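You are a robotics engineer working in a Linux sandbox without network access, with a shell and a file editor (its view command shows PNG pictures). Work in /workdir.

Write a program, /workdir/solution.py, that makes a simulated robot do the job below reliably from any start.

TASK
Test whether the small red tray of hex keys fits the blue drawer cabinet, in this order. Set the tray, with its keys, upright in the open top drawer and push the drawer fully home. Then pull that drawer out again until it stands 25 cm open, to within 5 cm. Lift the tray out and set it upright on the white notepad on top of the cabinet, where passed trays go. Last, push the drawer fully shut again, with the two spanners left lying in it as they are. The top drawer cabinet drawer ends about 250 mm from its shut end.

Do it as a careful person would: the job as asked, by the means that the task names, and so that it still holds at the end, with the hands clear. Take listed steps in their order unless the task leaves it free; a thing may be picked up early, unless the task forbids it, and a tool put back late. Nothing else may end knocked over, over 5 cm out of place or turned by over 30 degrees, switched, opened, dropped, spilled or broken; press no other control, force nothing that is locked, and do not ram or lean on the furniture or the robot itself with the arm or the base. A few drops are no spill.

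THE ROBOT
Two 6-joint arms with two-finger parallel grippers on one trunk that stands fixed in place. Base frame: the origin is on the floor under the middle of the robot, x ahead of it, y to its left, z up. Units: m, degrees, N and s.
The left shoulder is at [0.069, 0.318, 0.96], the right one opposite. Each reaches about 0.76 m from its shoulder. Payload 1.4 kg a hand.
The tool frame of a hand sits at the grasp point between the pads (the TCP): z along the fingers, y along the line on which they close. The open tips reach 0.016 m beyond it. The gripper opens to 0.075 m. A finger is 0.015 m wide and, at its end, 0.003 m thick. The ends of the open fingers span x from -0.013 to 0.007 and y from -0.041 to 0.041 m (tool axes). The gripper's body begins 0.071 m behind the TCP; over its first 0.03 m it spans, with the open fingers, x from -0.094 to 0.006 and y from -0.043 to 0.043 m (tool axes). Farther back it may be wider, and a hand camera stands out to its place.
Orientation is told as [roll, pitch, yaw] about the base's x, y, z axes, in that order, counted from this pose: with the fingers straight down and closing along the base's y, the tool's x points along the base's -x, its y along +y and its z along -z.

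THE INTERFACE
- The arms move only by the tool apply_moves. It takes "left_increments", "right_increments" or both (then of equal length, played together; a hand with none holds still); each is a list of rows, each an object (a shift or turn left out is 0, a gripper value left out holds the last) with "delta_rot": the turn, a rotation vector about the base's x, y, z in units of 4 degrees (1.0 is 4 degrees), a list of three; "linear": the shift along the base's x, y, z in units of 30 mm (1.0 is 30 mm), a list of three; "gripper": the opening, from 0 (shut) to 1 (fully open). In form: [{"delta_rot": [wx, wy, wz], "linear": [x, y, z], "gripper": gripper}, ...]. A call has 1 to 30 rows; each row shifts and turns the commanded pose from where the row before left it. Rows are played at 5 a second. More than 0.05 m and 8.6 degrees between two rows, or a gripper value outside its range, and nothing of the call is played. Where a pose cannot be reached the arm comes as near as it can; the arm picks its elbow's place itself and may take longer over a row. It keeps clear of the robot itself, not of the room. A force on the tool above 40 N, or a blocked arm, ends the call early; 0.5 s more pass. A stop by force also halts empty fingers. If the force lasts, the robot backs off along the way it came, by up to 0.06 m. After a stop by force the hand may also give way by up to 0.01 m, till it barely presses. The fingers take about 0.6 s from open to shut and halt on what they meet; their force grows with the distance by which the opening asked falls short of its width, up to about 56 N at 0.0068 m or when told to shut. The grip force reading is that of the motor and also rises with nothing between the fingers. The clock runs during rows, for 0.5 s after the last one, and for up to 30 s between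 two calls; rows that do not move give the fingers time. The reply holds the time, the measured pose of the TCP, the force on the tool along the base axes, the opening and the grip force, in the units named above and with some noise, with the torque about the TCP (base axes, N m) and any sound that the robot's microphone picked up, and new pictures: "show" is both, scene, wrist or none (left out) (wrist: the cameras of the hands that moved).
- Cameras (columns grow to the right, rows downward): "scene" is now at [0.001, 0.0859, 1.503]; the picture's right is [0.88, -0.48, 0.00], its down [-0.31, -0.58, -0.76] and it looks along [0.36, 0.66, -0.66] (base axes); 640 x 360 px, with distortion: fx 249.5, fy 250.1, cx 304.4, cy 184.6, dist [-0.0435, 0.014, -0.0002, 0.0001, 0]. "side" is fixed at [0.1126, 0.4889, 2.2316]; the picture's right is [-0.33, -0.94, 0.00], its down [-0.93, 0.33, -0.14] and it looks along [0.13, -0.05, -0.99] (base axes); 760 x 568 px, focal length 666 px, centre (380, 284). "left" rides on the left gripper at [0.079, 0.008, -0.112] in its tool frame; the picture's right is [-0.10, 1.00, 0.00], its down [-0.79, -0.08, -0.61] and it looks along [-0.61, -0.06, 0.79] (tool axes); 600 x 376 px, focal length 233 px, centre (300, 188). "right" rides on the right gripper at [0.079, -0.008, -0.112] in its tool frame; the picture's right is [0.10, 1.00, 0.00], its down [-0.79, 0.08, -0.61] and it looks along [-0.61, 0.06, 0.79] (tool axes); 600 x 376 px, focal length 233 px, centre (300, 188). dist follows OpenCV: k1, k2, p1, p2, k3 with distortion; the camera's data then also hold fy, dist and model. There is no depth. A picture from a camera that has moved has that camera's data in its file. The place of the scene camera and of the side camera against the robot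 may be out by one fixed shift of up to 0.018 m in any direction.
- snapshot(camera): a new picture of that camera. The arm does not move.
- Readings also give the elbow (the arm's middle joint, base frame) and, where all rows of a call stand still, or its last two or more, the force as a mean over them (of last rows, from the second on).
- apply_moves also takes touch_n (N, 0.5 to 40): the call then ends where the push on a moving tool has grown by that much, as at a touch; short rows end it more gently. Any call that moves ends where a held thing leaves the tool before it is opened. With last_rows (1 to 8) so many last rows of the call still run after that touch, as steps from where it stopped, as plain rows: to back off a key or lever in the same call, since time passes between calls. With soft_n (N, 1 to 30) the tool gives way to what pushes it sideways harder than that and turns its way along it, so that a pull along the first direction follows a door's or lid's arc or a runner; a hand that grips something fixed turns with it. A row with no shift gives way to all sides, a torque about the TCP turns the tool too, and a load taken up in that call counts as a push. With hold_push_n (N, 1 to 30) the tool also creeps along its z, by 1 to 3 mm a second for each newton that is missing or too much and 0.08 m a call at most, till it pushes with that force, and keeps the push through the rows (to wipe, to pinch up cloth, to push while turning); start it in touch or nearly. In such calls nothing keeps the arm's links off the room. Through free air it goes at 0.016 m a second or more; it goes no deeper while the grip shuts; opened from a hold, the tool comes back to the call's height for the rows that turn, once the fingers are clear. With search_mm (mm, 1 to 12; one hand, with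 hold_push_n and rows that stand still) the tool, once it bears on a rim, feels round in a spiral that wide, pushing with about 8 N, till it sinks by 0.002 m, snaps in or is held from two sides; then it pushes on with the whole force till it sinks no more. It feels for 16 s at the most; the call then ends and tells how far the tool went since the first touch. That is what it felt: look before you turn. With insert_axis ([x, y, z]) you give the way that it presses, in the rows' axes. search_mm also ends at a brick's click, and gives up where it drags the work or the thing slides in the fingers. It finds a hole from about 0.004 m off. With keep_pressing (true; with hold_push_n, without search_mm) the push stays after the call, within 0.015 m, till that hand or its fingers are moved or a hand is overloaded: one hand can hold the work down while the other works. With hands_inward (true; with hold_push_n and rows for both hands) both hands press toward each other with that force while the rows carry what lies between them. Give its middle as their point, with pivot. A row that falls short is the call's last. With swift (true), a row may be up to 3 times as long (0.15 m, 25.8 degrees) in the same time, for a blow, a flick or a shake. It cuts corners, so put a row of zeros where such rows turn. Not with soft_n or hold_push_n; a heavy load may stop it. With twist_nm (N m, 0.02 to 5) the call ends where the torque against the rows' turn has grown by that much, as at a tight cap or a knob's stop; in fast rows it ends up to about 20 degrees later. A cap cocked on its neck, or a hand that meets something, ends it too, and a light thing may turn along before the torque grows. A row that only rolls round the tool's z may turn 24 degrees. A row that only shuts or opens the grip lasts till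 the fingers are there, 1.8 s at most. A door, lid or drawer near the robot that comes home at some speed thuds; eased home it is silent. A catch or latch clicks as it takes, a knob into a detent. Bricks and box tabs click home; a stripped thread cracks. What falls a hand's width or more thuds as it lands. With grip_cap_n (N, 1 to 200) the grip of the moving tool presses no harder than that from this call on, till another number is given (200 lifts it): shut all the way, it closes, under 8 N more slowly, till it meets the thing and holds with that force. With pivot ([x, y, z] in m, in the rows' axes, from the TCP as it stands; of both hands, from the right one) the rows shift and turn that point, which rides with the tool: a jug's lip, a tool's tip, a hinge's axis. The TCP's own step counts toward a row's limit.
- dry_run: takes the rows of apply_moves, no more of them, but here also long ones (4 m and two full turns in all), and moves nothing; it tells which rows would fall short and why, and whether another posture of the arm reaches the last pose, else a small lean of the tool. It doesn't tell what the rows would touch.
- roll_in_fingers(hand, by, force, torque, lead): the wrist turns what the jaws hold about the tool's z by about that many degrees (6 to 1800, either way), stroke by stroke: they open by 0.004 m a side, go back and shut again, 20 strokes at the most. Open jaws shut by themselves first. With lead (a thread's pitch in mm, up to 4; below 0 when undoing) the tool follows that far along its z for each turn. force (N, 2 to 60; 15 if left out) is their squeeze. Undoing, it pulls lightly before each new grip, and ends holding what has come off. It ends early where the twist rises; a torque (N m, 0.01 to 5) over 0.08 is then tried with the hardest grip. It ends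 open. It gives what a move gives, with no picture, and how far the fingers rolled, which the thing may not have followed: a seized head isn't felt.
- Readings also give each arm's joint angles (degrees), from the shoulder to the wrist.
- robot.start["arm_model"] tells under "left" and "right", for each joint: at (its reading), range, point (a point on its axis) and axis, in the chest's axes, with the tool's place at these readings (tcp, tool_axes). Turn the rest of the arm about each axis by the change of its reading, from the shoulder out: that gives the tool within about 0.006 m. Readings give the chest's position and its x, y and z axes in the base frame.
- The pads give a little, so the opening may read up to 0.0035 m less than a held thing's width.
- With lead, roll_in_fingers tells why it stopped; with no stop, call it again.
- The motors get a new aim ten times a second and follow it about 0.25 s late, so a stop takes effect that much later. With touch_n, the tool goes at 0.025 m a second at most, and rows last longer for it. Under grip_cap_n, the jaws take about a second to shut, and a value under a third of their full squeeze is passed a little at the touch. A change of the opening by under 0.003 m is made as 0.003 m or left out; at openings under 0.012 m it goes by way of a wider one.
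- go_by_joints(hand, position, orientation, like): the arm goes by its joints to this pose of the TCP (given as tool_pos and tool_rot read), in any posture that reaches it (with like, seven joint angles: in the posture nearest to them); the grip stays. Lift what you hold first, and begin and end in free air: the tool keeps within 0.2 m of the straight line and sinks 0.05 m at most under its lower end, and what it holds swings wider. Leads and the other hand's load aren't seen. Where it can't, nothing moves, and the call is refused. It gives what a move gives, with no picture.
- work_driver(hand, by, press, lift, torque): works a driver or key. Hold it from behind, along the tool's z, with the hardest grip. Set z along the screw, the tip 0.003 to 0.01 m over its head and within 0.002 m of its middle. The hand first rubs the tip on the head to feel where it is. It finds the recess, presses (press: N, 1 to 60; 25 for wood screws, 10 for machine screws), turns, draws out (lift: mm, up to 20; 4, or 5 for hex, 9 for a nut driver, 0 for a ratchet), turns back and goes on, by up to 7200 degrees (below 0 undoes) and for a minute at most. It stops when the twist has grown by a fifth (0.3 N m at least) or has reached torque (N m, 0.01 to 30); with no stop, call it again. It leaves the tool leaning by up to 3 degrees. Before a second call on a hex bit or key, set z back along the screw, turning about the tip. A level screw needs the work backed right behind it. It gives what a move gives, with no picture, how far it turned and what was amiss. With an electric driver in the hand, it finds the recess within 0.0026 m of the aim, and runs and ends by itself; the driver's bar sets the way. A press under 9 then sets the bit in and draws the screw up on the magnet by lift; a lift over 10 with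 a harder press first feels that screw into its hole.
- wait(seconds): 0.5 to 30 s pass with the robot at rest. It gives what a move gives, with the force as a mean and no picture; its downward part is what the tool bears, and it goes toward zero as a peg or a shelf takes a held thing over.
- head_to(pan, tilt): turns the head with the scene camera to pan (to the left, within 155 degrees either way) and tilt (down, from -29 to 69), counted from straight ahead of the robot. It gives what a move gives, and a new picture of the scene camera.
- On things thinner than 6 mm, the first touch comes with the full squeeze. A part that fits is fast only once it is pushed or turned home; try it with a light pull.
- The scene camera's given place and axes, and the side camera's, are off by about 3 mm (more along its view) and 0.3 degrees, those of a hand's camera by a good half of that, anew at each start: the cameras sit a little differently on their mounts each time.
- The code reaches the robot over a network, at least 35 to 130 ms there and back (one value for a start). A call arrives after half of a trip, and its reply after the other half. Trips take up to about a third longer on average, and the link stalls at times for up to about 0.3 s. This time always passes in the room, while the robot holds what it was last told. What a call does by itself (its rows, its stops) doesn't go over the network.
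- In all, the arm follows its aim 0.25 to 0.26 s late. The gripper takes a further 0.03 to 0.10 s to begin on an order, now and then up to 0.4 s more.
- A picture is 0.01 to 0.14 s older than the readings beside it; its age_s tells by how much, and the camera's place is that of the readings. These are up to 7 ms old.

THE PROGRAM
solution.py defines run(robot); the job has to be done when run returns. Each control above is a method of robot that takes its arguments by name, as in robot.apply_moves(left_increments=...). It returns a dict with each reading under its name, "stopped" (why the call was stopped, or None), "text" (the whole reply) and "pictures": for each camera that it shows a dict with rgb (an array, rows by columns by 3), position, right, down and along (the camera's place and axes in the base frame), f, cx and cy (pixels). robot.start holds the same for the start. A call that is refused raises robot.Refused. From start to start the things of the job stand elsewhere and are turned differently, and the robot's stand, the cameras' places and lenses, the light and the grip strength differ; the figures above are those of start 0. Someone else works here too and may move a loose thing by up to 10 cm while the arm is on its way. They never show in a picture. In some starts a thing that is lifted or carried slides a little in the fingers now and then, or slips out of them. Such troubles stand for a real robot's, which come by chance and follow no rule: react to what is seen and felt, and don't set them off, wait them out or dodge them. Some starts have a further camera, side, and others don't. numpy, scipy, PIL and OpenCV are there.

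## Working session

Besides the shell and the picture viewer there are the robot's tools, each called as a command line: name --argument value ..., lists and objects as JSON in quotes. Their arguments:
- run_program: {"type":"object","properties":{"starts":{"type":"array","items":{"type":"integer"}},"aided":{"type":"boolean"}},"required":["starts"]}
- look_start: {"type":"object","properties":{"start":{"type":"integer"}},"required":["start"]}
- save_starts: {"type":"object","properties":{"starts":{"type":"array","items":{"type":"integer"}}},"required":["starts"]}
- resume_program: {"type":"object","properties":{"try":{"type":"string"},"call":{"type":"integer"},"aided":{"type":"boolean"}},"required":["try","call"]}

Start 0 reads:
clock: 0.0
left_tool_pos: [0.1886, 0.6266, 0.8916]
left_tool_rot: [0.9, -0.1, 0.3]
left_contact_force: [0.8, -0.1, 0.9]
left_moment: [0.02, -0.02, 0.01]
left_finger_gap: 0.075
left_grip_force: 0.0
left_joint angles: [-62.0, 23.1, 0.0, 96.9, 59.1, 90.3, -61.7]
left_elbow: [0.118, 0.4089, 1.2029]
right_tool_pos: [0.3986, -0.3021, 0.8846]
right_tool_rot: [-0.4, -0.4, 0.2]
right_contact_force: [0.1, -0.6, 0.1]
right_moment: [-0.02, -0.01, -0.01]
right_finger_gap: 0.075
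right_grip_force: 0.1
right_joint angles: [-0.1, 26.8, 0.0, 93.2, 59.6, 90.4, -0.3]
right_elbow: [0.1992, -0.2999, 1.1962]
chest position: [0.0002, -0.0, 0.9602]
chest axes: [[1.0, 0.0, 0.0], [0.0, 1.0, 0.0], [0.0, 0.0, 1.0]]
head pan, tilt: [61.3, 41.0]
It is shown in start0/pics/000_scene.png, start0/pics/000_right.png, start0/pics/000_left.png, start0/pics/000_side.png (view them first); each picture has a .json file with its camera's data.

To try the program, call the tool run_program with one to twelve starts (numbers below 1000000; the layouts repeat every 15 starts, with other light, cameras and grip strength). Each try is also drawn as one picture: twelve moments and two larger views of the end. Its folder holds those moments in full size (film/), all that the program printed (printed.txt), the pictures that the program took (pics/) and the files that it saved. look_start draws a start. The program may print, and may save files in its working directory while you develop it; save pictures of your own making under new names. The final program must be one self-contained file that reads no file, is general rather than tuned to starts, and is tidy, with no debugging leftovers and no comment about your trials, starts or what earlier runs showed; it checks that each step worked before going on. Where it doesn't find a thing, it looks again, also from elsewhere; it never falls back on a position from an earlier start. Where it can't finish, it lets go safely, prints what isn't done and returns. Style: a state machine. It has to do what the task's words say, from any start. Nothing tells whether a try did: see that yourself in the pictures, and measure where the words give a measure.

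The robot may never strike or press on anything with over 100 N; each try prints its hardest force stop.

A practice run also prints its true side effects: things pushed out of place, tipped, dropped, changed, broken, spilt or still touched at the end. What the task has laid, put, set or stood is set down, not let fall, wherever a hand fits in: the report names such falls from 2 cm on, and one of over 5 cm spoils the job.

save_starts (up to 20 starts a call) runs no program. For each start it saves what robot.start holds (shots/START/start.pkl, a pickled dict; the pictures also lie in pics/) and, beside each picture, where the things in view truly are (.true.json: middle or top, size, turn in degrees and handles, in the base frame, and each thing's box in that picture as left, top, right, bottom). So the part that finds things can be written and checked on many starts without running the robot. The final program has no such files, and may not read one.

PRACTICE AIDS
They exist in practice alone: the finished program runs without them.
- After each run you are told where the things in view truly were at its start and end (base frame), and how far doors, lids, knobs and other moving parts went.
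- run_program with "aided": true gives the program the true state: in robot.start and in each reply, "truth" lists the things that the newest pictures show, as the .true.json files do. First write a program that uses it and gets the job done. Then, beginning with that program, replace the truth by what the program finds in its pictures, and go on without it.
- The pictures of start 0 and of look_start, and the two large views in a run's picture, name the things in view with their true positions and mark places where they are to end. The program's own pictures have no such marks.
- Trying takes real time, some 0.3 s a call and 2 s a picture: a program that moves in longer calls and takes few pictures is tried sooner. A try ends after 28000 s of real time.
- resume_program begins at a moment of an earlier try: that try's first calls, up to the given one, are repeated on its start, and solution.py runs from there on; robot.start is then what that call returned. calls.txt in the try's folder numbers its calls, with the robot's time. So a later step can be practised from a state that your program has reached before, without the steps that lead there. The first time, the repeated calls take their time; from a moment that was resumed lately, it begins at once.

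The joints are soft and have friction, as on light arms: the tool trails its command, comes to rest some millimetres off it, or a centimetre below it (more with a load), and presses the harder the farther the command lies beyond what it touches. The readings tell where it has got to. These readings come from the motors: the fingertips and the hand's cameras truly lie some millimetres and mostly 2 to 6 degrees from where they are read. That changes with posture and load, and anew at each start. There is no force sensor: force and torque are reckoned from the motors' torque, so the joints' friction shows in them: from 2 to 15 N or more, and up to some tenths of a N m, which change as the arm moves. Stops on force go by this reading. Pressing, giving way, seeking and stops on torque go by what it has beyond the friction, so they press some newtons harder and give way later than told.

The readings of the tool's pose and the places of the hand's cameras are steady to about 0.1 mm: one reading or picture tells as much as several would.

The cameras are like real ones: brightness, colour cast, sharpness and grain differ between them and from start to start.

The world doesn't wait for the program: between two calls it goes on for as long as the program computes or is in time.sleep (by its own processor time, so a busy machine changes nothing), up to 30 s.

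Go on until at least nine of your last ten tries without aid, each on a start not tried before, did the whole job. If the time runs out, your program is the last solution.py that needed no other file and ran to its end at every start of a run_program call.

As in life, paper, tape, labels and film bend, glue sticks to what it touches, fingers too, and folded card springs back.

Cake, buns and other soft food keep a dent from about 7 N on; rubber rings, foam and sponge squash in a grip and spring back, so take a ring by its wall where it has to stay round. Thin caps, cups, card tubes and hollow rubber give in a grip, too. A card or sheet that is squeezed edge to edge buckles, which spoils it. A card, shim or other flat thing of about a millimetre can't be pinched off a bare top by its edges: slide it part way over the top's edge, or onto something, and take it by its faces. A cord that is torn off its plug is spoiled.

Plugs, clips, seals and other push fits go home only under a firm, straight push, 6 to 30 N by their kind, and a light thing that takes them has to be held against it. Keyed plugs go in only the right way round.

```bash
cd /workdir; ls -laR . | head -60; nproc; free -g; python3 --version; cat start0/pics/*.json
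```

```text
.:
total 16
drwxr-xr-x  4 agent agent 4096 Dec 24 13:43 .
drwxr-xr-x 22 root  root  4096 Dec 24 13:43 ..
drwxr-xr-x  2 agent agent 4096 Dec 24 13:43 pics
drwxr-xr-x  3 agent agent 4096 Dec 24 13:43 start0

./pics:
total 8
drwxr-xr-x 2 agent agent 4096 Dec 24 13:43 .
drwxr-xr-x 4 agent agent 4096 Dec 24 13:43 ..

./start0:
total 12
drwxr-xr-x 3 agent agent 4096 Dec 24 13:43 .
drwxr-xr-x 4 agent agent 4096 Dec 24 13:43 ..
drwxr-xr-x 2 agent agent 4096 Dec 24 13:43 pics

./start0/pics:
total 1480
drwxr-xr-x 2 agent agent   4096 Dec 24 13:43 .
drwxr-xr-x 3 agent agent   4096 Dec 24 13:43 ..
-rw-r--r-- 1 agent agent    199 Jan  1  1970 000_left.json
-rw-r--r-- 1 agent agent 264617 Jan  1  1970 000_left.png
-rw-r--r-- 1 agent agent    199 Jan  1  1970 000_right.json
-rw-r--r-- 1 agent agent 305690 Jan  1  1970 000_right.png
-rw-r--r-- 1 agent agent    273 Jan  1  1970 000_scene.json
-rw-r--r-- 1 agent agent 348915 Jan  1  1970 000_scene.png
-rw-r--r-- 1 agent agent    199 Jan  1  1970 000_side.json
-rw-r--r-- 1 agent agent 561498 Jan  1  1970 000_side.png
2
               total        used        free      shared  buff/cache   available
Mem:               3           0           3           0           0           3
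Swap:              0           0           0
Python 3.13.15
{"position": [0.1095, 0.6329, 1.0052], "right": [0.0952, 0.9953, 0.0173], "down": [0.7849, -0.0857, 0.6137], "along": [0.6123, -0.0448, -0.7894], "f": 233.1, "cx": 300.0, "cy": 188.0, "age_s": 0.036}{"position": [0.3187, -0.3086, 0.9957], "right": [-0.0978, 0.9951, -0.0073], "down": [0.7818, 0.0813, 0.6182], "along": [0.6159, 0.0547, -0.786], "f": 233.1, "cx": 300.0, "cy": 188.0, "age_s": 0.041}{"position": [0.001, 0.0859, 1.503], "right": [0.8774, -0.4798, 0.0], "down": [-0.3147, -0.5753, -0.755], "along": [0.3623, 0.6624, -0.6558], "f": 249.5, "cx": 304.4, "cy": 184.6, "fy": 250.1, "dist": [-0.0435, 0.014, -0.0002, 0.0001, 0], "model": "radial", "age_s": 0.045}{"position": [0.1126, 0.4889, 2.2316], "right": [-0.3338, -0.9427, 0.0], "down": [-0.9335, 0.3305, -0.1392], "along": [0.1312, -0.0464, -0.9903], "f": 666.3, "cx": 380.0, "cy": 284.0, "age_s": 0.051}
```

View /workdir/start0/pics/000_scene.png

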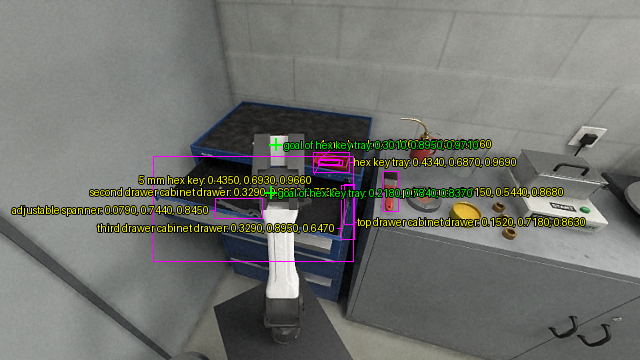

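View /workdir/start0/pics/000_side.png

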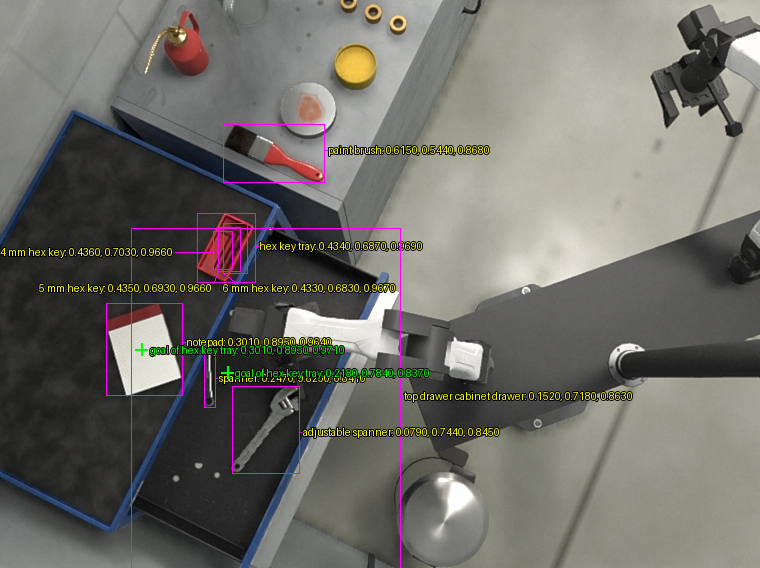

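View /workdir/start0/pics/000_left.png

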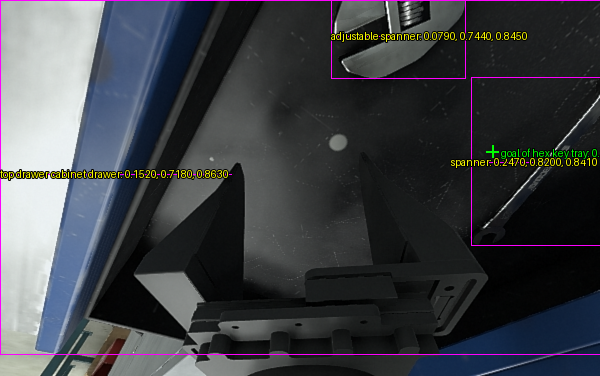

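View /workdir/start0/pics/000_right.png

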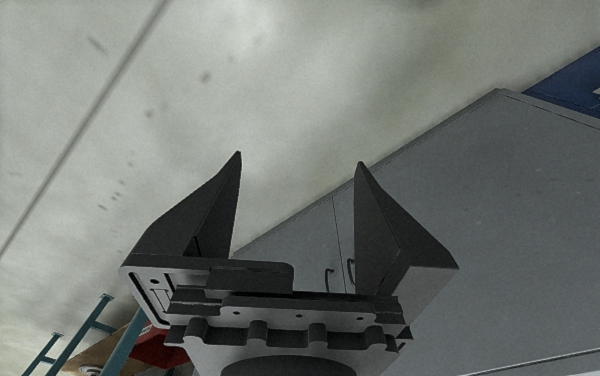

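save_starts --starts '[0,1,2,3,4,5,6,7,8,9,10,11,12,13,14]'

```text
shots/0: start.pkl, pics/000_scene.true.json, pics/000_right.true.json, pics/000_left.true.json, pics/000_side.true.json
shots/1: start.pkl, pics/000_scene.true.json, pics/000_right.true.json, pics/000_left.true.json, pics/000_side.true.json
shots/2: start.pkl, pics/000_scene.true.json, pics/000_right.true.json, pics/000_left.true.json, pics/000_side.true.json
shots/3: start.pkl, pics/000_scene.true.json, pics/000_right.true.json, pics/000_left.true.json, pics/000_side.true.json
shots/4: start.pkl, pics/000_scene.true.json, pics/000_right.true.json, pics/000_left.true.json, pics/000_side.true.json
shots/5: start.pkl, pics/000_scene.true.json, pics/000_right.true.json, pics/000_left.true.json, pics/000_side.true.json
shots/6: start.pkl, pics/000_scene.true.json, pics/000_right.true.json, pics/000_left.true.json, pics/000_side.true.json
shots/7: start.pkl, pics/000_scene.true.json, pics/000_right.true.json, pics/000_left.true.json, pics/000_side.true.json
shots/8: start.pkl, pics/000_scene.true.json, pics/000_right.true.json, pics/000_left.true.json, pics/000_side.true.json
shots/9: start.pkl, pics/000_scene.true.json, pics/000_right.true.json, pics/000_left.true.json, pics/000_side.true.json
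shots/10: start.pkl, pics/000_scene.true.json, pics/000_right.true.json, pics/000_left.true.json, pics/000_side.true.json
shots/11: start.pkl, pics/000_scene.true.json, pics/000_right.true.json, pics/000_left.true.json, pics/000_side.true.json
shots/12: start.pkl, pics/000_scene.true.json, pics/000_right.true.json, pics/000_left.true.json, pics/000_side.true.json
start 13: the simulator could not run this start; take another
shots/14: start.pkl, pics/000_scene.true.json, pics/000_right.true.json, pics/000_left.true.json, pics/000_side.true.json
```

```bash
cd /workdir; ls -R shots/0; python3 -c "
import pickle,pprint
d=pickle.load(open('shots/0/start.pkl','rb'))
for k,v in d.items():
    if k=='pictures':
        for c,p in v.items(): print(c,{a:(b if a!='rgb' else b.shape) for a,b in p.items()})
    else: print(k,':',v)
"; cat shots/0/pics/000_side.true.json; echo; cat shots/0/pics/000_scene.true.json; pip list 2>/dev/null
```

```text
shots/0:
pics
start.pkl

shots/0/pics:
000_left.json
000_left.png
000_left.true.json
000_right.json
000_right.png
000_right.true.json
000_scene.json
000_scene.png
000_scene.true.json
000_side.json
000_side.png
000_side.true.json
stopped : None
text : clock: 0.0
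left_tool_pos: [0.1886, 0.6266, 0.8916]
left_tool_rot: [0.9, -0.1, 0.3]
left_contact_force: [0.8, -0.1, 0.9]
left_moment: [0.02, -0.02, 0.01]
left_finger_gap: 0.075
left_grip_force: 0.0
left_joint angles: [-62.0, 23.1, 0.0, 96.9, 59.1, 90.3, -61.7]
left_elbow: [0.118, 0.4089, 1.2029]
right_tool_pos: [0.3986, -0.3021, 0.8846]
right_tool_rot: [-0.4, -0.4, 0.2]
right_contact_force: [0.1, -0.6, 0.1]
right_moment: [-0.02, -0.01, -0.01]
right_finger_gap: 0.075
right_grip_force: 0.1
right_joint angles: [-0.1, 26.8, 0.0, 93.2, 59.6, 90.4, -0.3]
right_elbow: [0.1992, -0.2999, 1.1962]
chest position: [0.0002, -0.0, 0.9602]
chest axes: [[1.0, 0.0, 0.0], [0.0, 1.0, 0.0], [0.0, 0.0, 1.0]]
head pan, tilt: [61.3, 41.0]
clock : 0.0
left_tool_pos : [0.1886, 0.6266, 0.8916]
left_tool_rot : [0.9, -0.1, 0.3]
left_contact_force : [0.8, -0.1, 0.9]
left_moment : [0.02, -0.02, 0.01]
left_finger_gap : 0.075
left_grip_force : 0.0
left_joint angles : [-62.0, 23.1, 0.0, 96.9, 59.1, 90.3, -61.7]
left_elbow : [0.118, 0.4089, 1.2029]
right_tool_pos : [0.3986, -0.3021, 0.8846]
right_tool_rot : [-0.4, -0.4, 0.2]
right_contact_force : [0.1, -0.6, 0.1]
right_moment : [-0.02, -0.01, -0.01]
right_finger_gap : 0.075
right_grip_force : 0.1
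right_joint angles : [-0.1, 26.8, 0.0, 93.2, 59.6, 90.4, -0.3]
right_elbow : [0.1992, -0.2999, 1.1962]
chest position : [0.0002, -0.0, 0.9602]
chest axes : [[1.0, 0.0, 0.0], [0.0, 1.0, 0.0], [0.0, 0.0, 1.0]]
head pan, tilt : [61.3, 41.0]
scene {'position': array([1.000e-03, 8.590e-02, 1.503e+00]), 'right': array([ 0.8774, -0.4798,  0.    ]), 'down': array([-0.3147, -0.5753, -0.755 ]), 'along': array([ 0.3623,  0.6624, -0.6558]), 'f': 249.5, 'cx': 304.4, 'cy': 184.6, 'fy': 250.1, 'dist': array([-0.0435,  0.014 , -0.0002,  0.0001,  0.    ]), 'model': 'radial', 'age_s': 0.045, 'rgb': (360, 640, 3)}
right {'position': array([ 0.3187, -0.3086,  0.9957]), 'right': array([-0.0978,  0.9951, -0.0073]), 'down': array([0.7818, 0.0813, 0.6182]), 'along': array([ 0.6159,  0.0547, -0.786 ]), 'f': 233.1, 'cx': 300.0, 'cy': 188.0, 'age_s': 0.041, 'rgb': (376, 600, 3)}
left {'position': array([0.1095, 0.6329, 1.0052]), 'right': array([0.0952, 0.9953, 0.0173]), 'down': array([ 0.7849, -0.0857,  0.6137]), 'along': array([ 0.6123, -0.0448, -0.7894]), 'f': 233.1, 'cx': 300.0, 'cy': 188.0, 'age_s': 0.036, 'rgb': (376, 600, 3)}
side {'position': array([0.1126, 0.4889, 2.2316]), 'right': array([-0.3338, -0.9427,  0.    ]), 'down': array([-0.9335,  0.3305, -0.1392]), 'along': array([ 0.1312, -0.0464, -0.9903]), 'f': 666.3, 'cx': 380.0, 'cy': 284.0, 'age_s': 0.051, 'rgb': (568, 760, 3)}
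arm_model : {'left': {'at': [-62.01, 23.14, 0.0, 96.89, 59.07, 90.31, -61.75], 'range': [[-148.0, 173.0], [-88.0, 118.0], [0.0, 0.0], [2.0, 175.0], [-88.0, 88.0], [2.0, 178.0], [-118.0, 118.0]], 'point': [[0.06, 0.3, -0.0409], [0.0694, 0.3176, 0.0], [0.0694, 0.3176, 0.0], [0.1181, 0.4093, 0.2428], [0.2318, 0.6231, 0.1721], [0.2508, 0.659, 0.0987], [0.2324, 0.6247, 0.0628]], 'axis': [[0.0, 0.0, -1.0], [-0.883, 0.4694, 0.0], [0.0, 0.0, 0.0], [-0.883, 0.4694, 0.0], [-0.883, 0.4694, 0.0], [0.4693, 0.8829, 0.0157], [-0.0025, -0.0164, 0.9999]], 'slides': [False, False, False, False, False, False, False], 'tcp': [0.1887, 0.6266, -0.0683], 'tool_axes': [[-1.0, -0.0046, -0.0026], [-0.0046, 0.9999, 0.0164], [0.0025, 0.0164, -0.9999]]}, 'right': {'at': [-0.13, 26.77, 0.0, 93.2, 59.63, 90.41, -0.29], 'range': [[-148.0, 173.0], [-88.0, 118.0], [0.0, 0.0], [2.0, 175.0], [-88.0, 88.0], [2.0, 178.0], [-118.0, 118.0]], 'point': [[0.06, -0.3, -0.0409], [0.08, -0.3, 0.0], [0.08, -0.3, 0.0], [0.1989, -0.3003, 0.2357], [0.4411, -0.3008, 0.1653], [0.4811, -0.301, 0.0916], [0.4419, -0.3011, 0.056]], 'axis': [[0.0, 0.0, 1.0], [0.0023, 1.0, 0.0], [0.0, 0.0, 0.0], [0.0023, 1.0, 0.0], [0.0023, 1.0, 0.0], [-1.0, 0.0023, -0.007], [0.007, -0.0072, -1.0]], 'slides': [False, False, False, False, False, False, False], 'tcp': [0.3988, -0.3022, -0.0753], 'tool_axes': [[-1.0, -0.0028, -0.007], [-0.0027, 1.0, -0.0073], [0.007, -0.0072, -1.0]]}}
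{"time_s": 0.0, "things": [{"name": "hex key tray", "centre": [0.434, 0.687, 0.969], "size": [0.12, 0.064, 0.018], "yaw": -45.0, "tilt": 0, "foot_top_z": [0.96, 0.978], "box": [197, 213, 255, 282]}, {"name": "top drawer cabinet drawer inside", "top": [0.218, 0.784, 0.837], "size": [0.6, 0.402], "yaw": -45.0}, {"name": "top drawer cabinet drawer", "centre": [0.152, 0.718, 0.863], "handles": [[0.04, 0.605, 0.912]], "moves": "slides", "axis": [-0.71, -0.71, 0.0], "now": 0.25, "shut_open": [0.0, 0.375], "box": [131, 228, 400, 568]}, {"name": "notepad", "centre": [0.301, 0.895, 0.964], "size": [0.105, 0.148, 0.008], "yaw": -91.0, "tilt": 0, "foot_top_z": [0.96, 0.968], "box": [106, 303, 182, 395]}, {"name": "adjustable spanner", "centre": [0.079, 0.744, 0.845], "size": [0.208, 0.056, 0.015], "yaw": -57.0, "tilt": 0, "foot_top_z": [0.837, 0.853], "handles": [[0.06, 0.776, 0.843]], "box": [232, 386, 299, 473]}, {"name": "spanner", "centre": [0.247, 0.82, 0.841], "size": [0.174, 0.03, 0.009], "yaw": -13.0, "tilt": 1, "foot_top_z": [0.835, 0.846], "handles": [[0.247, 0.819, 0.841]], "box": [204, 352, 215, 407]}, {"name": "6 mm hex key", "centre": [0.433, 0.683, 0.967], "size": [0.093, 0.035, 0.006], "yaw": -45.0, "tilt": 0, "foot_top_z": [0.964, 0.97], "box": [223, 223, 247, 273]}, {"name": "5 mm hex key", "centre": [0.435, 0.693, 0.966], "size": [0.083, 0.029, 0.005], "yaw": -45.0, "tilt": 0, "foot_top_z": [0.964, 0.969], "box": [218, 227, 240, 271]}, {"name": "4 mm hex key", "centre": [0.436, 0.703, 0.966], "size": [0.072, 0.022, 0.004], "yaw": -45.0, "tilt": 0, "foot_top_z": [0.964, 0.968], "box": [213, 231, 232, 269]}, {"name": "second drawer cabinet drawer", "centre": [0.329, 0.895, 0.755], "handles": [[0.216, 0.782, 0.804]], "moves": "slides", "axis": [-0.71, -0.71, 0.0], "now":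 0.0, "shut_open": [0.0, 0.375]}, {"name": "third drawer cabinet drawer", "centre": [0.329, 0.895, 0.647], "handles": [[0.216, 0.782, 0.695]], "moves": "slides", "axis": [-0.71, -0.71, 0.0], "now": 0.0, "shut_open": [0.0, 0.375]}, {"name": "paint brush", "centre": [0.615, 0.544, 0.868], "size": [0.22, 0.051, 0.017], "yaw": 45.0, "tilt": 0, "foot_top_z": [0.86, 0.877], "handles": [[0.57, 0.499, 0.868]], "box": [223, 124, 324, 182]}]}
{"time_s": 0.0, "things": [{"name": "hex key tray", "centre": [0.434, 0.687, 0.969], "size": [0.12, 0.064, 0.018], "yaw": -45.0, "tilt": 0, "foot_top_z": [0.96, 0.978], "box": [313, 152, 349, 172]}, {"name": "top drawer cabinet drawer inside", "top": [0.218, 0.784, 0.837], "size": [0.6, 0.402], "yaw": -45.0}, {"name": "top drawer cabinet drawer", "centre": [0.152, 0.718, 0.863], "handles": [[0.04, 0.605, 0.912]], "moves": "slides", "axis": [-0.71, -0.71, 0.0], "now": 0.25, "shut_open": [0.0, 0.375], "box": [153, 156, 353, 261]}, {"name": "notepad", "centre": [0.301, 0.895, 0.964], "size": [0.105, 0.148, 0.008], "yaw": -91.0, "tilt": 0, "foot_top_z": [0.96, 0.968]}, {"name": "adjustable spanner", "centre": [0.079, 0.744, 0.845], "size": [0.208, 0.056, 0.015], "yaw": -57.0, "tilt": 0, "foot_top_z": [0.837, 0.853], "handles": [[0.06, 0.776, 0.843]], "box": [215, 198, 262, 218]}, {"name": "spanner", "centre": [0.247, 0.82, 0.841], "size": [0.174, 0.03, 0.009], "yaw": -13.0, "tilt": 1, "foot_top_z": [0.835, 0.846], "handles": [[0.247, 0.819, 0.841]]}, {"name": "6 mm hex key", "centre": [0.433, 0.683, 0.967], "size": [0.093, 0.035, 0.006], "yaw": -45.0, "tilt": 0, "foot_top_z": [0.964, 0.97]}, {"name": "5 mm hex key", "centre": [0.435, 0.693, 0.966], "size": [0.083, 0.029, 0.005], "yaw": -45.0, "tilt": 0, "foot_top_z": [0.964, 0.969], "box": [318,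 160, 342, 165]}, {"name": "4 mm hex key", "centre": [0.436, 0.703, 0.966], "size": [0.072, 0.022, 0.004], "yaw": -45.0, "tilt": 0, "foot_top_z": [0.964, 0.968], "box": [319, 159, 339, 164]}, {"name": "second drawer cabinet drawer", "centre": [0.329, 0.895, 0.755], "handles": [[0.216, 0.782, 0.804]], "moves": "slides", "axis": [-0.71, -0.71, 0.0], "now": 0.0, "shut_open": [0.0, 0.375], "box": [344, 184, 354, 224]}, {"name": "third drawer cabinet drawer", "centre": [0.329, 0.895, 0.647], "handles": [[0.216, 0.782, 0.695]], "moves": "slides", "axis": [-0.71, -0.71, 0.0], "now": 0.0, "shut_open": [0.0, 0.375], "box": [341, 185, 354, 239]}, {"name": "paint brush", "centre": [0.615, 0.544, 0.868], "size": [0.22, 0.051, 0.017], "yaw": 45.0, "tilt": 0, "foot_top_z": [0.86, 0.877], "handles": [[0.57, 0.499, 0.868]], "box": [383, 171, 398, 211]}]}
```

```bash
cd /workdir; python3 -m pip list 2>/dev/null; python3 -c "
import cv2,scipy,numpy,PIL; print(cv2.__version__,scipy.__version__,numpy.__version__,PIL.__version__)"
mkdir -p dev; cat > dev/summ.py <<'E'
import pickle,json,glob,sys,os
for s in sorted(int(x) for x in os.listdir('shots')):
    if len(sys.argv)>1 and str(s) not in sys.argv[1:]: continue
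    if not os.path.exists(f'shots/{s}/start.pkl'): continue
    d=pickle.load(open(f'shots/{s}/start.pkl','rb'))
    print('==',s,list(d['pictures']),'L',d['left_tool_pos'],d['left_tool_rot'],'R',d['right_tool_pos'],d['right_tool_rot'],'chest',d['chest position'],'head',d['head pan, tilt'])
    T={}
    for f in glob.glob(f'shots/{s}/pics/*.true.json'):
        for t in json.load(open(f))['things']: T[t['name']]=t
    for n,t in sorted(T.items()):
        if 'mm hex' in n or 'third' in n: continue
        print('   ',n,{k:v for k,v in t.items() if k not in('name','box','moves','tilt')})
E
python3 dev/summ.py
```

```text
4.12.0 1.16.1 2.3.5 12.3.0
== 0 ['scene', 'right', 'left', 'side'] L [0.1886, 0.6266, 0.8916] [0.9, -0.1, 0.3] R [0.3986, -0.3021, 0.8846] [-0.4, -0.4, 0.2] chest [0.0002, -0.0, 0.9602] head [61.3, 41.0]
    adjustable spanner {'centre': [0.079, 0.744, 0.845], 'size': [0.208, 0.056, 0.015], 'yaw': -57.0, 'foot_top_z': [0.837, 0.853], 'handles': [[0.06, 0.776, 0.843]]}
    hex key tray {'centre': [0.434, 0.687, 0.969], 'size': [0.12, 0.064, 0.018], 'yaw': -45.0, 'foot_top_z': [0.96, 0.978]}
    notepad {'centre': [0.301, 0.895, 0.964], 'size': [0.105, 0.148, 0.008], 'yaw': -91.0, 'foot_top_z': [0.96, 0.968]}
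    paint brush {'centre': [0.615, 0.544, 0.868], 'size': [0.22, 0.051, 0.017], 'yaw': 45.0, 'foot_top_z': [0.86, 0.877], 'handles': [[0.57, 0.499, 0.868]]}
    second drawer cabinet drawer {'centre': [0.329, 0.895, 0.755], 'handles': [[0.216, 0.782, 0.804]], 'axis': [-0.71, -0.71, 0.0], 'now': 0.0, 'shut_open': [0.0, 0.375]}
    spanner {'centre': [0.247, 0.82, 0.841], 'size': [0.174, 0.03, 0.009], 'yaw': -13.0, 'foot_top_z': [0.835, 0.846], 'handles': [[0.247, 0.819, 0.841]]}
    top drawer cabinet drawer {'centre': [0.152, 0.718, 0.863], 'handles': [[0.04, 0.605, 0.912]], 'axis': [-0.71, -0.71, 0.0], 'now': 0.25, 'shut_open': [0.0, 0.375]}
    top drawer cabinet drawer inside {'top': [0.218, 0.784, 0.837], 'size': [0.6, 0.402], 'yaw': -45.0}
== 1 ['scene', 'right', 'left', 'side'] L [0.3983, 0.2998, 0.8861] [-0.7, -0.4, -0.1] R [0.3077, -0.3003, 0.8846] [0.3, -0.5, 0.1] chest [-0.0002, -0.0, 0.96] head [-27.4, 49.7]
    adjustable spanner {'centre': [0.603, 0.062, 0.845], 'size': [0.208, 0.056, 0.015], 'yaw': -147.0, 'foot_top_z': [0.837, 0.853], 'handles': [[0.634, 0.082, 0.843]]}
    blank flange {'centre': [0.304, -0.544, 0.871], 'size': [0.12, 0.12, 0.022], 'yaw': -135.0, 'foot_top_z': [0.86, 0.882]}
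    bronze bush {'centre': [0.057, -0.665, 0.87], 'size': [0.036, 0.036, 0.02], 'yaw': -135.0, 'foot_top_z': [0.86, 0.88]}
    grease tin {'centre': [0.177, -0.601, 0.877], 'size': [0.09, 0.09, 0.035], 'yaw': -135.0, 'foot_top_z': [0.86, 0.895]}
    hex key tray {'centre': [0.579, -0.374, 0.969], 'size': [0.12, 0.064, 0.018], 'yaw': -135.0, 'foot_top_z': [0.96, 0.978]}
    notepad {'centre': [0.774, -0.262, 0.964], 'size': [0.105, 0.148, 0.008], 'yaw': -170.0, 'foot_top_z': [0.96, 0.968]}
    paint brush {'centre': [0.403, -0.474, 0.868], 'size': [0.22, 0.051, 0.017], 'yaw': -45.0, 'foot_top_z': [0.86, 0.877], 'handles': [[0.358, -0.428, 0.868]]}
    spanner {'centre': [0.678, -0.105, 0.841], 'size': [0.174, 0.03, 0.009], 'yaw': -103.0, 'foot_top_z': [0.835, 0.846], 'handles': [[0.677, -0.106, 0.841]]}
    top drawer cabinet drawer {'centre': [0.577, -0.011, 0.863], 'handles': [[0.464, 0.102, 0.912]], 'axis': [-0.71, 0.71, 0.0], 'now': 0.25, 'shut_open': [0.0, 0.375]}
    top drawer cabinet drawer inside {'top': [0.643, -0.077, 0.837], 'size': [0.6, 0.402], 'yaw': -135.0}
== 2 ['scene', 'right', 'left', 'side'] L [0.3963, 0.2974, 0.8854] [-0.4, 0.0, -0.6] R [0.2978, -0.2431, 0.8853] [0.2, 0.2, -2.7] chest [0.0001, -0.0001, 0.96] head [-19.8, 57.3]
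    adjustable spanner {'centre': [0.567, 0.026, 0.845], 'size': [0.208, 0.056, 0.015], 'yaw': -147.0, 'foot_top_z': [0.837, 0.853], 'handles': [[0.599, 0.046, 0.843]]}
    blank flange {'centre': [0.269, -0.58, 0.871], 'size': [0.12, 0.12, 0.022], 'yaw': -135.0, 'foot_top_z': [0.86, 0.882]}
    grease tin {'centre': [0.141, -0.636, 0.877], 'size': [0.09, 0.09, 0.035], 'yaw': -135.0, 'foot_top_z': [0.86, 0.895]}
    hex key tray {'centre': [0.519, -0.385, 0.969], 'size': [0.12, 0.064, 0.018], 'yaw': -135.0, 'foot_top_z': [0.96, 0.978]}
    notepad {'centre': [0.697, -0.243, 0.964], 'size': [0.105, 0.148, 0.008], 'yaw': 101.0, 'foot_top_z': [0.96, 0.968]}
    paint brush {'centre': [0.368, -0.509, 0.868], 'size': [0.22, 0.051, 0.017], 'yaw': -45.0, 'foot_top_z': [0.86, 0.877], 'handles': [[0.322, -0.464, 0.868]]}
    second drawer cabinet drawer {'centre': [0.718, -0.223, 0.755], 'handles': [[0.605, -0.11, 0.804]], 'axis': [-0.71, 0.71, 0.0], 'now': 0.0, 'shut_open': [0.0, 0.375]}
    spanner {'centre': [0.643, -0.141, 0.841], 'size': [0.174, 0.03, 0.009], 'yaw': -103.0, 'foot_top_z': [0.835, 0.846], 'handles': [[0.642, -0.141, 0.841]]}
    top drawer cabinet drawer {'centre': [0.541, -0.046, 0.863], 'handles': [[0.429, 0.066, 0.912]], 'axis': [-0.71, 0.71, 0.0], 'now': 0.2499, 'shut_open': [0.0, 0.375]}
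    top drawer cabinet drawer inside {'top': [0.608, -0.113, 0.837], 'size': [0.6, 0.402], 'yaw': -135.0}
== 3 ['scene', 'right', 'left', 'side'] L [0.4004, 0.2994, 0.8971] [0.3, -0.5, -0.5] R [0.2265, -0.5031, 0.8889] [-0.5, -0.9, -0.2] chest [-0.0003, -0.0001, 0.9602] head [-25.9, 53.1]
    adjustable spanner {'centre': [0.603, -0.009, 0.845], 'size': [0.208, 0.056, 0.015], 'yaw': -147.0, 'foot_top_z': [0.837, 0.853], 'handles': [[0.634, 0.011, 0.843]]}
    blank flange {'centre': [0.304, -0.615, 0.871], 'size': [0.12, 0.12, 0.022], 'yaw': -135.0, 'foot_top_z': [0.86, 0.882]}
    bronze bush {'centre': [0.099, -0.778, 0.87], 'size': [0.036, 0.036, 0.02], 'yaw': -135.0, 'foot_top_z': [0.86, 0.88]}
    grease tin {'centre': [0.177, -0.672, 0.877], 'size': [0.09, 0.09, 0.035], 'yaw': -135.0, 'foot_top_z': [0.86, 0.895]}
    hex key tray {'centre': [0.563, -0.346, 0.969], 'size': [0.12, 0.064, 0.018], 'yaw': -135.0, 'foot_top_z': [0.96, 0.978]}
    measuring jug {'centre': [0.361, -0.884, 0.932], 'size': [0.173, 0.12, 0.145], 'yaw': 65.0, 'foot_top_z': [0.86, 1.005], 'handles': [[0.395, -0.811, 0.94]]}
    notepad {'centre': [0.82, -0.293, 0.964], 'size': [0.105, 0.148, 0.008], 'yaw': 174.0, 'foot_top_z': [0.96, 0.968]}
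    oil can {'centre': [0.523, -0.792, 0.953], 'size': [0.186, 0.078, 0.186], 'yaw': -125.0, 'foot_top_z': [0.86, 1.046], 'handles': [[0.471, -0.867, 0.92]]}
    paint brush {'centre': [0.403, -0.544, 0.868], 'size': [0.22, 0.051, 0.017], 'yaw': -45.0, 'foot_top_z': [0.86, 0.877], 'handles': [[0.358, -0.499, 0.868]]}
    top drawer cabinet drawer {'centre': [0.577, -0.082, 0.863], 'handles': [[0.464, 0.031, 0.912]], 'axis': [-0.71, 0.71, 0.0], 'now': 0.25, 'shut_open': [0.0, 0.375]}
    top drawer cabinet drawer inside {'top': [0.643, -0.148, 0.837], 'size': [0.6, 0.402], 'yaw': -135.0}
== 4 ['scene', 'right', 'left', 'side'] L [0.3998, 0.3004, 0.8847] [-0.5, -0.6, 0.0] R [0.305, -0.2977, 0.8838] [0.4, 0.2, 0.5] chest [-0.0001, 0.0, 0.96] head [-1.1, 51.7]
    adjustable spanner {'centre': [0.603, 0.062, 0.845], 'size': [0.208, 0.056, 0.015], 'yaw': -147.0, 'foot_top_z': [0.837, 0.853], 'handles': [[0.634, 0.082, 0.843]]}
    blank flange {'centre': [0.304, -0.544, 0.871], 'size': [0.12, 0.12, 0.022], 'yaw': -135.0, 'foot_top_z': [0.86, 0.882]}
    grease tin {'centre': [0.177, -0.601, 0.877], 'size': [0.09, 0.09, 0.035], 'yaw': -135.0, 'foot_top_z': [0.86, 0.895]}
    hex key tray {'centre': [0.638, -0.433, 0.969], 'size': [0.12, 0.064, 0.018], 'yaw': -135.0, 'foot_top_z': [0.96, 0.978]}
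    notepad {'centre': [0.772, -0.332, 0.964], 'size': [0.105, 0.148, 0.008], 'yaw': -37.0, 'foot_top_z': [0.96, 0.968]}
    paint brush {'centre': [0.403, -0.474, 0.868], 'size': [0.22, 0.051, 0.017], 'yaw': -45.0, 'foot_top_z': [0.86, 0.877], 'handles': [[0.358, -0.428, 0.868]]}
    spanner {'centre': [0.678, -0.105, 0.841], 'size': [0.174, 0.03, 0.009], 'yaw': -103.0, 'foot_top_z': [0.835, 0.846], 'handles': [[0.677, -0.106, 0.841]]}
    top drawer cabinet drawer {'centre': [0.577, -0.011, 0.863], 'handles': [[0.464, 0.102, 0.912]], 'axis': [-0.71, 0.71, 0.0], 'now': 0.25, 'shut_open': [0.0, 0.375]}
    top drawer cabinet drawer inside {'top': [0.643, -0.077, 0.837], 'size': [0.6, 0.402], 'yaw': -135.0}
== 5 ['scene', 'right', 'left', 'side'] L [0.3972, 0.2996, 0.8853] [0.4, -0.2, -0.5] R [0.3069, -0.3002, 0.8845] [0.4, -0.3, -0.1] chest [0.0, -0.0001, 0.96] head [-6.9, 56.1]
    adjustable spanner {'centre': [0.603, 0.062, 0.845], 'size': [0.208, 0.056, 0.015], 'yaw': -147.0, 'foot_top_z': [0.837, 0.853], 'handles': [[0.634, 0.082, 0.843]]}
    blank flange {'centre': [0.304, -0.544, 0.871], 'size': [0.12, 0.12, 0.022], 'yaw': -135.0, 'foot_top_z': [0.86, 0.882]}
    bronze bush {'centre': [0.057, -0.665, 0.87], 'size': [0.036, 0.036, 0.02], 'yaw': -135.0, 'foot_top_z': [0.86, 0.88]}
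    hex key tray {'centre': [0.568, -0.271, 0.969], 'size': [0.12, 0.064, 0.018], 'yaw': -135.0, 'foot_top_z': [0.96, 0.978]}
    notepad {'centre': [0.769, -0.152, 0.964], 'size': [0.105, 0.148, 0.008], 'yaw': -167.0, 'foot_top_z': [0.96, 0.968]}
    paint brush {'centre': [0.403, -0.474, 0.868], 'size': [0.22, 0.051, 0.017], 'yaw': -45.0, 'foot_top_z': [0.86, 0.877], 'handles': [[0.358, -0.428, 0.868]]}
    spanner {'centre': [0.678, -0.105, 0.841], 'size': [0.174, 0.03, 0.009], 'yaw': -103.0, 'foot_top_z': [0.835, 0.846], 'handles': [[0.677, -0.106, 0.841]]}
    top drawer cabinet drawer {'centre': [0.577, -0.011, 0.863], 'handles': [[0.464, 0.102, 0.912]], 'axis': [-0.71, 0.71, 0.0], 'now': 0.25, 'shut_open': [0.0, 0.375]}
    top drawer cabinet drawer inside {'top': [0.643, -0.077, 0.837], 'size': [0.6, 0.402], 'yaw': -135.0}
== 6 ['scene', 'right', 'left', 'side'] L [0.3977, 0.3019, 0.8867] [0.3, -0.2, -0.2] R [0.2061, -0.5172, 0.8893] [-1.1, -0.5, 0.4] chest [0.0, -0.0, 0.9599] head [-9.0, 46.4]
    adjustable spanner {'centre': [0.603, -0.009, 0.845], 'size': [0.208, 0.056, 0.015], 'yaw': -147.0, 'foot_top_z': [0.837, 0.853], 'handles': [[0.634, 0.011, 0.843]]}
    blank flange {'centre': [0.304, -0.615, 0.871], 'size': [0.12, 0.12, 0.022], 'yaw': -135.0, 'foot_top_z': [0.86, 0.882]}
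    bronze bush {'centre': [0.141, -0.82, 0.87], 'size': [0.036, 0.036, 0.02], 'yaw': -135.0, 'foot_top_z': [0.86, 0.88]}
    grease tin {'centre': [0.177, -0.672, 0.877], 'size': [0.09, 0.09, 0.035], 'yaw': -135.0, 'foot_top_z': [0.86, 0.895]}
    hex key tray {'centre': [0.557, -0.423, 0.969], 'size': [0.12, 0.064, 0.018], 'yaw': -135.0, 'foot_top_z': [0.96, 0.978]}
    measuring jug {'centre': [0.361, -0.884, 0.932], 'size': [0.173, 0.12, 0.145], 'yaw': 65.0, 'foot_top_z': [0.86, 1.005], 'handles': [[0.395, -0.811, 0.94]]}
    notepad {'centre': [0.82, -0.29, 0.964], 'size': [0.105, 0.148, 0.008], 'yaw': -60.0, 'foot_top_z': [0.96, 0.968]}
    oil can {'centre': [0.523, -0.792, 0.953], 'size': [0.186, 0.078, 0.186], 'yaw': -125.0, 'foot_top_z': [0.86, 1.046], 'handles': [[0.471, -0.867, 0.92]]}
    paint brush {'centre': [0.403, -0.544, 0.868], 'size': [0.22, 0.051, 0.017], 'yaw': -45.0, 'foot_top_z': [0.86, 0.877], 'handles': [[0.358, -0.499, 0.868]]}
    top drawer cabinet drawer {'centre': [0.577, -0.082, 0.863], 'handles': [[0.464, 0.031, 0.912]], 'axis': [-0.71, 0.71, 0.0], 'now': 0.25, 'shut_open': [0.0, 0.375]}
    top drawer cabinet drawer inside {'top': [0.643, -0.148, 0.837], 'size': [0.6, 0.402], 'yaw': -135.0}
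== 7 ['scene', 'right', 'left', 'side'] L [0.3987, 0.298, 0.8849] [-0.4, -0.4, -0.4] R [0.3064, -0.3002, 0.884] [-0.4, -0.1, 0.5] chest [-0.0, 0.0001, 0.96] head [-5.7, 54.4]
    adjustable spanner {'centre': [0.673, -0.009, 0.845], 'size': [0.208, 0.056, 0.015], 'yaw': -147.0, 'foot_top_z': [0.837, 0.853], 'handles': [[0.705, 0.011, 0.843]]}
    blank flange {'centre': [0.375, -0.615, 0.871], 'size': [0.12, 0.12, 0.022], 'yaw': -135.0, 'foot_top_z': [0.86, 0.882]}
    grease tin {'centre': [0.247, -0.672, 0.877], 'size': [0.09, 0.09, 0.035], 'yaw': -135.0, 'foot_top_z': [0.86, 0.895]}
    hex key tray {'centre': [0.631, -0.426, 0.969], 'size': [0.12, 0.064, 0.018], 'yaw': -135.0, 'foot_top_z': [0.96, 0.978]}
    notepad {'centre': [0.782, -0.256, 0.964], 'size': [0.105, 0.148, 0.008], 'yaw': 54.0, 'foot_top_z': [0.96, 0.968]}
    paint brush {'centre': [0.474, -0.544, 0.868], 'size': [0.22, 0.051, 0.017], 'yaw': -45.0, 'foot_top_z': [0.86, 0.877], 'handles': [[0.428, -0.499, 0.868]]}
    top drawer cabinet drawer {'centre': [0.647, -0.082, 0.863], 'handles': [[0.535, 0.031, 0.912]], 'axis': [-0.71, 0.71, 0.0], 'now': 0.25, 'shut_open': [0.0, 0.375]}
    top drawer cabinet drawer inside {'top': [0.713, -0.148, 0.837], 'size': [0.6, 0.402], 'yaw': -135.0}
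== 8 ['scene', 'right', 'left', 'side'] L [0.3977, 0.2994, 0.885] [0.5, -0.3, -0.7] R [0.3056, -0.3007, 0.8843] [0.4, 0.0, 0.0] chest [0.0, -0.0001, 0.96] head [-3.2, 58.2]
    adjustable spanner {'centre': [0.603, 0.062, 0.845], 'size': [0.208, 0.056, 0.015], 'yaw': -147.0, 'foot_top_z': [0.837, 0.853], 'handles': [[0.634, 0.082, 0.843]]}
    blank flange {'centre': [0.304, -0.544, 0.871], 'size': [0.12, 0.12, 0.022], 'yaw': -135.0, 'foot_top_z': [0.86, 0.882]}
    bronze bush {'centre': [0.057, -0.665, 0.87], 'size': [0.036, 0.036, 0.02], 'yaw': -135.0, 'foot_top_z': [0.86, 0.88]}
    grease tin {'centre': [0.177, -0.601, 0.877], 'size': [0.09, 0.09, 0.035], 'yaw': -135.0, 'foot_top_z': [0.86, 0.895]}
    hex key tray {'centre': [0.549, -0.29, 0.969], 'size': [0.12, 0.064, 0.018], 'yaw': -135.0, 'foot_top_z': [0.96, 0.978]}
    notepad {'centre': [0.725, -0.286, 0.964], 'size': [0.105, 0.148, 0.008], 'yaw': -42.0, 'foot_top_z': [0.96, 0.968]}
    paint brush {'centre': [0.403, -0.474, 0.868], 'size': [0.22, 0.051, 0.017], 'yaw': -45.0, 'foot_top_z': [0.86, 0.877], 'handles': [[0.358, -0.428, 0.868]]}
    spanner {'centre': [0.678, -0.105, 0.841], 'size': [0.174, 0.03, 0.009], 'yaw': -103.0, 'foot_top_z': [0.835, 0.846], 'handles': [[0.677, -0.106, 0.841]]}
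    top drawer cabinet drawer {'centre': [0.577, -0.011, 0.863], 'handles': [[0.464, 0.102, 0.912]], 'axis': [-0.71, 0.71, 0.0], 'now': 0.25, 'shut_open': [0.0, 0.375]}
    top drawer cabinet drawer inside {'top': [0.643, -0.077, 0.837], 'size': [0.6, 0.402], 'yaw': -135.0}
== 9 ['scene', 'right', 'left', 'side'] L [0.3974, 0.298, 0.8867] [-0.3, -0.2, -0.5] R [0.3885, -0.2207, 0.885] [0.5, -0.3, 0.1] chest [0.0001, 0.0002, 0.96] head [-40.7, 42.9]
    adjustable spanner {'centre': [0.67, -0.482, 0.845], 'size': [0.208, 0.056, 0.015], 'yaw': 168.0, 'foot_top_z': [0.837, 0.853], 'handles': [[0.706, -0.491, 0.843]]}
    hex key tray {'centre': [0.345, -0.801, 0.969], 'size': [0.12, 0.064, 0.018], 'yaw': 180.0, 'foot_top_z': [0.96, 0.978]}
    notepad {'centre': [0.624, -0.814, 0.964], 'size': [0.105, 0.148, 0.008], 'yaw': 151.0, 'foot_top_z': [0.96, 0.968]}
    top drawer cabinet drawer {'centre': [0.6, -0.516, 0.863], 'handles': [[0.6, -0.356, 0.912]], 'axis': [0.0, 1.0, 0.0], 'now': 0.25, 'shut_open': [0.0, 0.375]}
    top drawer cabinet drawer inside {'top': [0.6, -0.609, 0.837], 'size': [0.6, 0.402], 'yaw': -180.0}
== 10 ['scene', 'right', 'left', 'side'] L [0.3974, 0.2995, 0.8848] [0.5, -0.1, -0.6] R [0.307, -0.2977, 0.8837] [0.5, -0.5, 0.6] chest [-0.0, 0.0001, 0.9602] head [-9.2, 54.0]
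    adjustable spanner {'centre': [0.603, 0.062, 0.845], 'size': [0.208, 0.056, 0.015], 'yaw': -147.0, 'foot_top_z': [0.837, 0.853], 'handles': [[0.634, 0.082, 0.843]]}
    blank flange {'centre': [0.304, -0.544, 0.871], 'size': [0.12, 0.12, 0.022], 'yaw': -135.0, 'foot_top_z': [0.86, 0.882]}
    bronze bush {'centre': [0.057, -0.665, 0.87], 'size': [0.036, 0.036, 0.02], 'yaw': -135.0, 'foot_top_z': [0.86, 0.88]}
    grease tin {'centre': [0.177, -0.601, 0.877], 'size': [0.09, 0.09, 0.035], 'yaw': -135.0, 'foot_top_z': [0.86, 0.895]}
    hex key tray {'centre': [0.569, -0.364, 0.969], 'size': [0.12, 0.064, 0.018], 'yaw': -135.0, 'foot_top_z': [0.96, 0.978]}
    notepad {'centre': [0.707, -0.376, 0.964], 'size': [0.105, 0.148, 0.008], 'yaw': -43.0, 'foot_top_z': [0.96, 0.968]}
    paint brush {'centre': [0.403, -0.474, 0.868], 'size': [0.22, 0.051, 0.017], 'yaw': -45.0, 'foot_top_z': [0.86, 0.877], 'handles': [[0.358, -0.428, 0.868]]}
    spanner {'centre': [0.678, -0.105, 0.841], 'size': [0.174, 0.03, 0.009], 'yaw': -103.0, 'foot_top_z': [0.835, 0.846], 'handles': [[0.677, -0.106, 0.841]]}
    top drawer cabinet drawer {'centre': [0.577, -0.011, 0.863], 'handles': [[0.464, 0.102, 0.912]], 'axis': [-0.71, 0.71, 0.0], 'now': 0.25, 'shut_open': [0.0, 0.375]}
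    top drawer cabinet drawer inside {'top': [0.643, -0.077, 0.837], 'size': [0.6, 0.402], 'yaw': -135.0}
== 11 ['scene', 'right', 'left', 'side'] L [0.3965, 0.3019, 0.8846] [0.3, 0.1, -0.1] R [0.3054, -0.2978, 0.8839] [0.4, 0.1, 0.5] chest [-0.0002, -0.0001, 0.9598] head [0.5, 60.1]
    adjustable spanner {'centre': [0.603, 0.062, 0.845], 'size': [0.208, 0.056, 0.015], 'yaw': -147.0, 'foot_top_z': [0.837, 0.853], 'handles': [[0.634, 0.082, 0.843]]}
    blank flange {'centre': [0.304, -0.544, 0.871], 'size': [0.12, 0.12, 0.022], 'yaw': -135.0, 'foot_top_z': [0.86, 0.882]}
    bronze bush {'centre': [0.057, -0.665, 0.87], 'size': [0.036, 0.036, 0.02], 'yaw': -135.0, 'foot_top_z': [0.86, 0.88]}
    hex key tray {'centre': [0.607, -0.402, 0.969], 'size': [0.12, 0.064, 0.018], 'yaw': -135.0, 'foot_top_z': [0.96, 0.978]}
    notepad {'centre': [0.74, -0.467, 0.964], 'size': [0.105, 0.148, 0.008], 'yaw': -138.0, 'foot_top_z': [0.96, 0.968]}
    paint brush {'centre': [0.403, -0.474, 0.868], 'size': [0.22, 0.051, 0.017], 'yaw': -45.0, 'foot_top_z': [0.86, 0.877], 'handles': [[0.358, -0.428, 0.868]]}
    spanner {'centre': [0.678, -0.105, 0.841], 'size': [0.174, 0.03, 0.009], 'yaw': -103.0, 'foot_top_z': [0.835, 0.846], 'handles': [[0.677, -0.106, 0.841]]}
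    top drawer cabinet drawer {'centre': [0.577, -0.011, 0.863], 'handles': [[0.464, 0.102, 0.912]], 'axis': [-0.71, 0.71, 0.0], 'now': 0.25, 'shut_open': [0.0, 0.375]}
    top drawer cabinet drawer inside {'top': [0.643, -0.077, 0.837], 'size': [0.6, 0.402], 'yaw': -135.0}
== 12 ['scene', 'right', 'left', 'side'] L [0.3971, 0.3003, 0.8867] [0.4, 0.0, -0.4] R [0.1947, -0.5191, 0.8852] [0.2, 0.6, 0.0] chest [0.0002, 0.0001, 0.96] head [-27.6, 52.9]
    adjustable spanner {'centre': [0.603, -0.009, 0.845], 'size': [0.208, 0.056, 0.015], 'yaw': -147.0, 'foot_top_z': [0.837, 0.853], 'handles': [[0.634, 0.011, 0.843]]}
    blank flange {'centre': [0.304, -0.615, 0.871], 'size': [0.12, 0.12, 0.022], 'yaw': -135.0, 'foot_top_z': [0.86, 0.882]}
    bronze bush {'centre': [0.141, -0.82, 0.87], 'size': [0.036, 0.036, 0.02], 'yaw': -135.0, 'foot_top_z': [0.86, 0.88]}
    grease tin {'centre': [0.177, -0.672, 0.877], 'size': [0.09, 0.09, 0.035], 'yaw': -135.0, 'foot_top_z': [0.86, 0.895]}
    hex key tray {'centre': [0.578, -0.443, 0.969], 'size': [0.12, 0.064, 0.018], 'yaw': -135.0, 'foot_top_z': [0.96, 0.978]}
    measuring jug {'centre': [0.361, -0.884, 0.932], 'size': [0.173, 0.12, 0.145], 'yaw': 65.0, 'foot_top_z': [0.86, 1.005], 'handles': [[0.395, -0.811, 0.94]]}
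    notepad {'centre': [0.774, -0.402, 0.964], 'size': [0.105, 0.148, 0.008], 'yaw': -104.0, 'foot_top_z': [0.96, 0.968]}
    oil can {'centre': [0.523, -0.792, 0.953], 'size': [0.186, 0.078, 0.186], 'yaw': -125.0, 'foot_top_z': [0.86, 1.046], 'handles': [[0.471, -0.867, 0.92]]}
    paint brush {'centre': [0.403, -0.544, 0.868], 'size': [0.22, 0.051, 0.017], 'yaw': -45.0, 'foot_top_z': [0.86, 0.877], 'handles': [[0.358, -0.499, 0.868]]}
    top drawer cabinet drawer {'centre': [0.577, -0.082, 0.863], 'handles': [[0.464, 0.031, 0.912]], 'axis': [-0.71, 0.71, 0.0], 'now': 0.25, 'shut_open': [0.0, 0.375]}
    top drawer cabinet drawer inside {'top': [0.643, -0.148, 0.837], 'size': [0.6, 0.402], 'yaw': -135.0}
== 14 ['scene', 'right', 'left', 'side'] L [0.3948, 0.3026, 0.8861] [0.3, 0.6, 0.0] R [0.3044, -0.298, 0.884] [0.3, 0.3, 0.4] chest [0.0, 0.0001, 0.9601] head [-22.7, 52.9]
    adjustable spanner {'centre': [0.603, 0.062, 0.845], 'size': [0.208, 0.056, 0.015], 'yaw': -147.0, 'foot_top_z': [0.837, 0.853], 'handles': [[0.634, 0.082, 0.843]]}
    blank flange {'centre': [0.304, -0.544, 0.871], 'size': [0.12, 0.12, 0.022], 'yaw': -135.0, 'foot_top_z': [0.86, 0.882]}
    bronze bush {'centre': [0.057, -0.665, 0.87], 'size': [0.036, 0.036, 0.02], 'yaw': -135.0, 'foot_top_z': [0.86, 0.88]}
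    grease tin {'centre': [0.177, -0.601, 0.877], 'size': [0.09, 0.09, 0.035], 'yaw': -135.0, 'foot_top_z': [0.86, 0.895]}
    hex key tray {'centre': [0.598, -0.393, 0.969], 'size': [0.12, 0.064, 0.018], 'yaw': -135.0, 'foot_top_z': [0.96, 0.978]}
    notepad {'centre': [0.786, -0.423, 0.964], 'size': [0.105, 0.148, 0.008], 'yaw': -48.0, 'foot_top_z': [0.96, 0.968]}
    paint brush {'centre': [0.403, -0.474, 0.868], 'size': [0.22, 0.051, 0.017], 'yaw': -45.0, 'foot_top_z': [0.86, 0.877], 'handles': [[0.358, -0.428, 0.868]]}
    spanner {'centre': [0.678, -0.105, 0.841], 'size': [0.174, 0.03, 0.009], 'yaw': -103.0, 'foot_top_z': [0.835, 0.846], 'handles': [[0.677, -0.106, 0.841]]}
    top drawer cabinet drawer {'centre': [0.577, -0.011, 0.863], 'handles': [[0.464, 0.102, 0.912]], 'axis': [-0.71, 0.71, 0.0], 'now': 0.25, 'shut_open': [0.0, 0.375]}
    top drawer cabinet drawer inside {'top': [0.643, -0.077, 0.837], 'size': [0.6, 0.402], 'yaw': -135.0}
```

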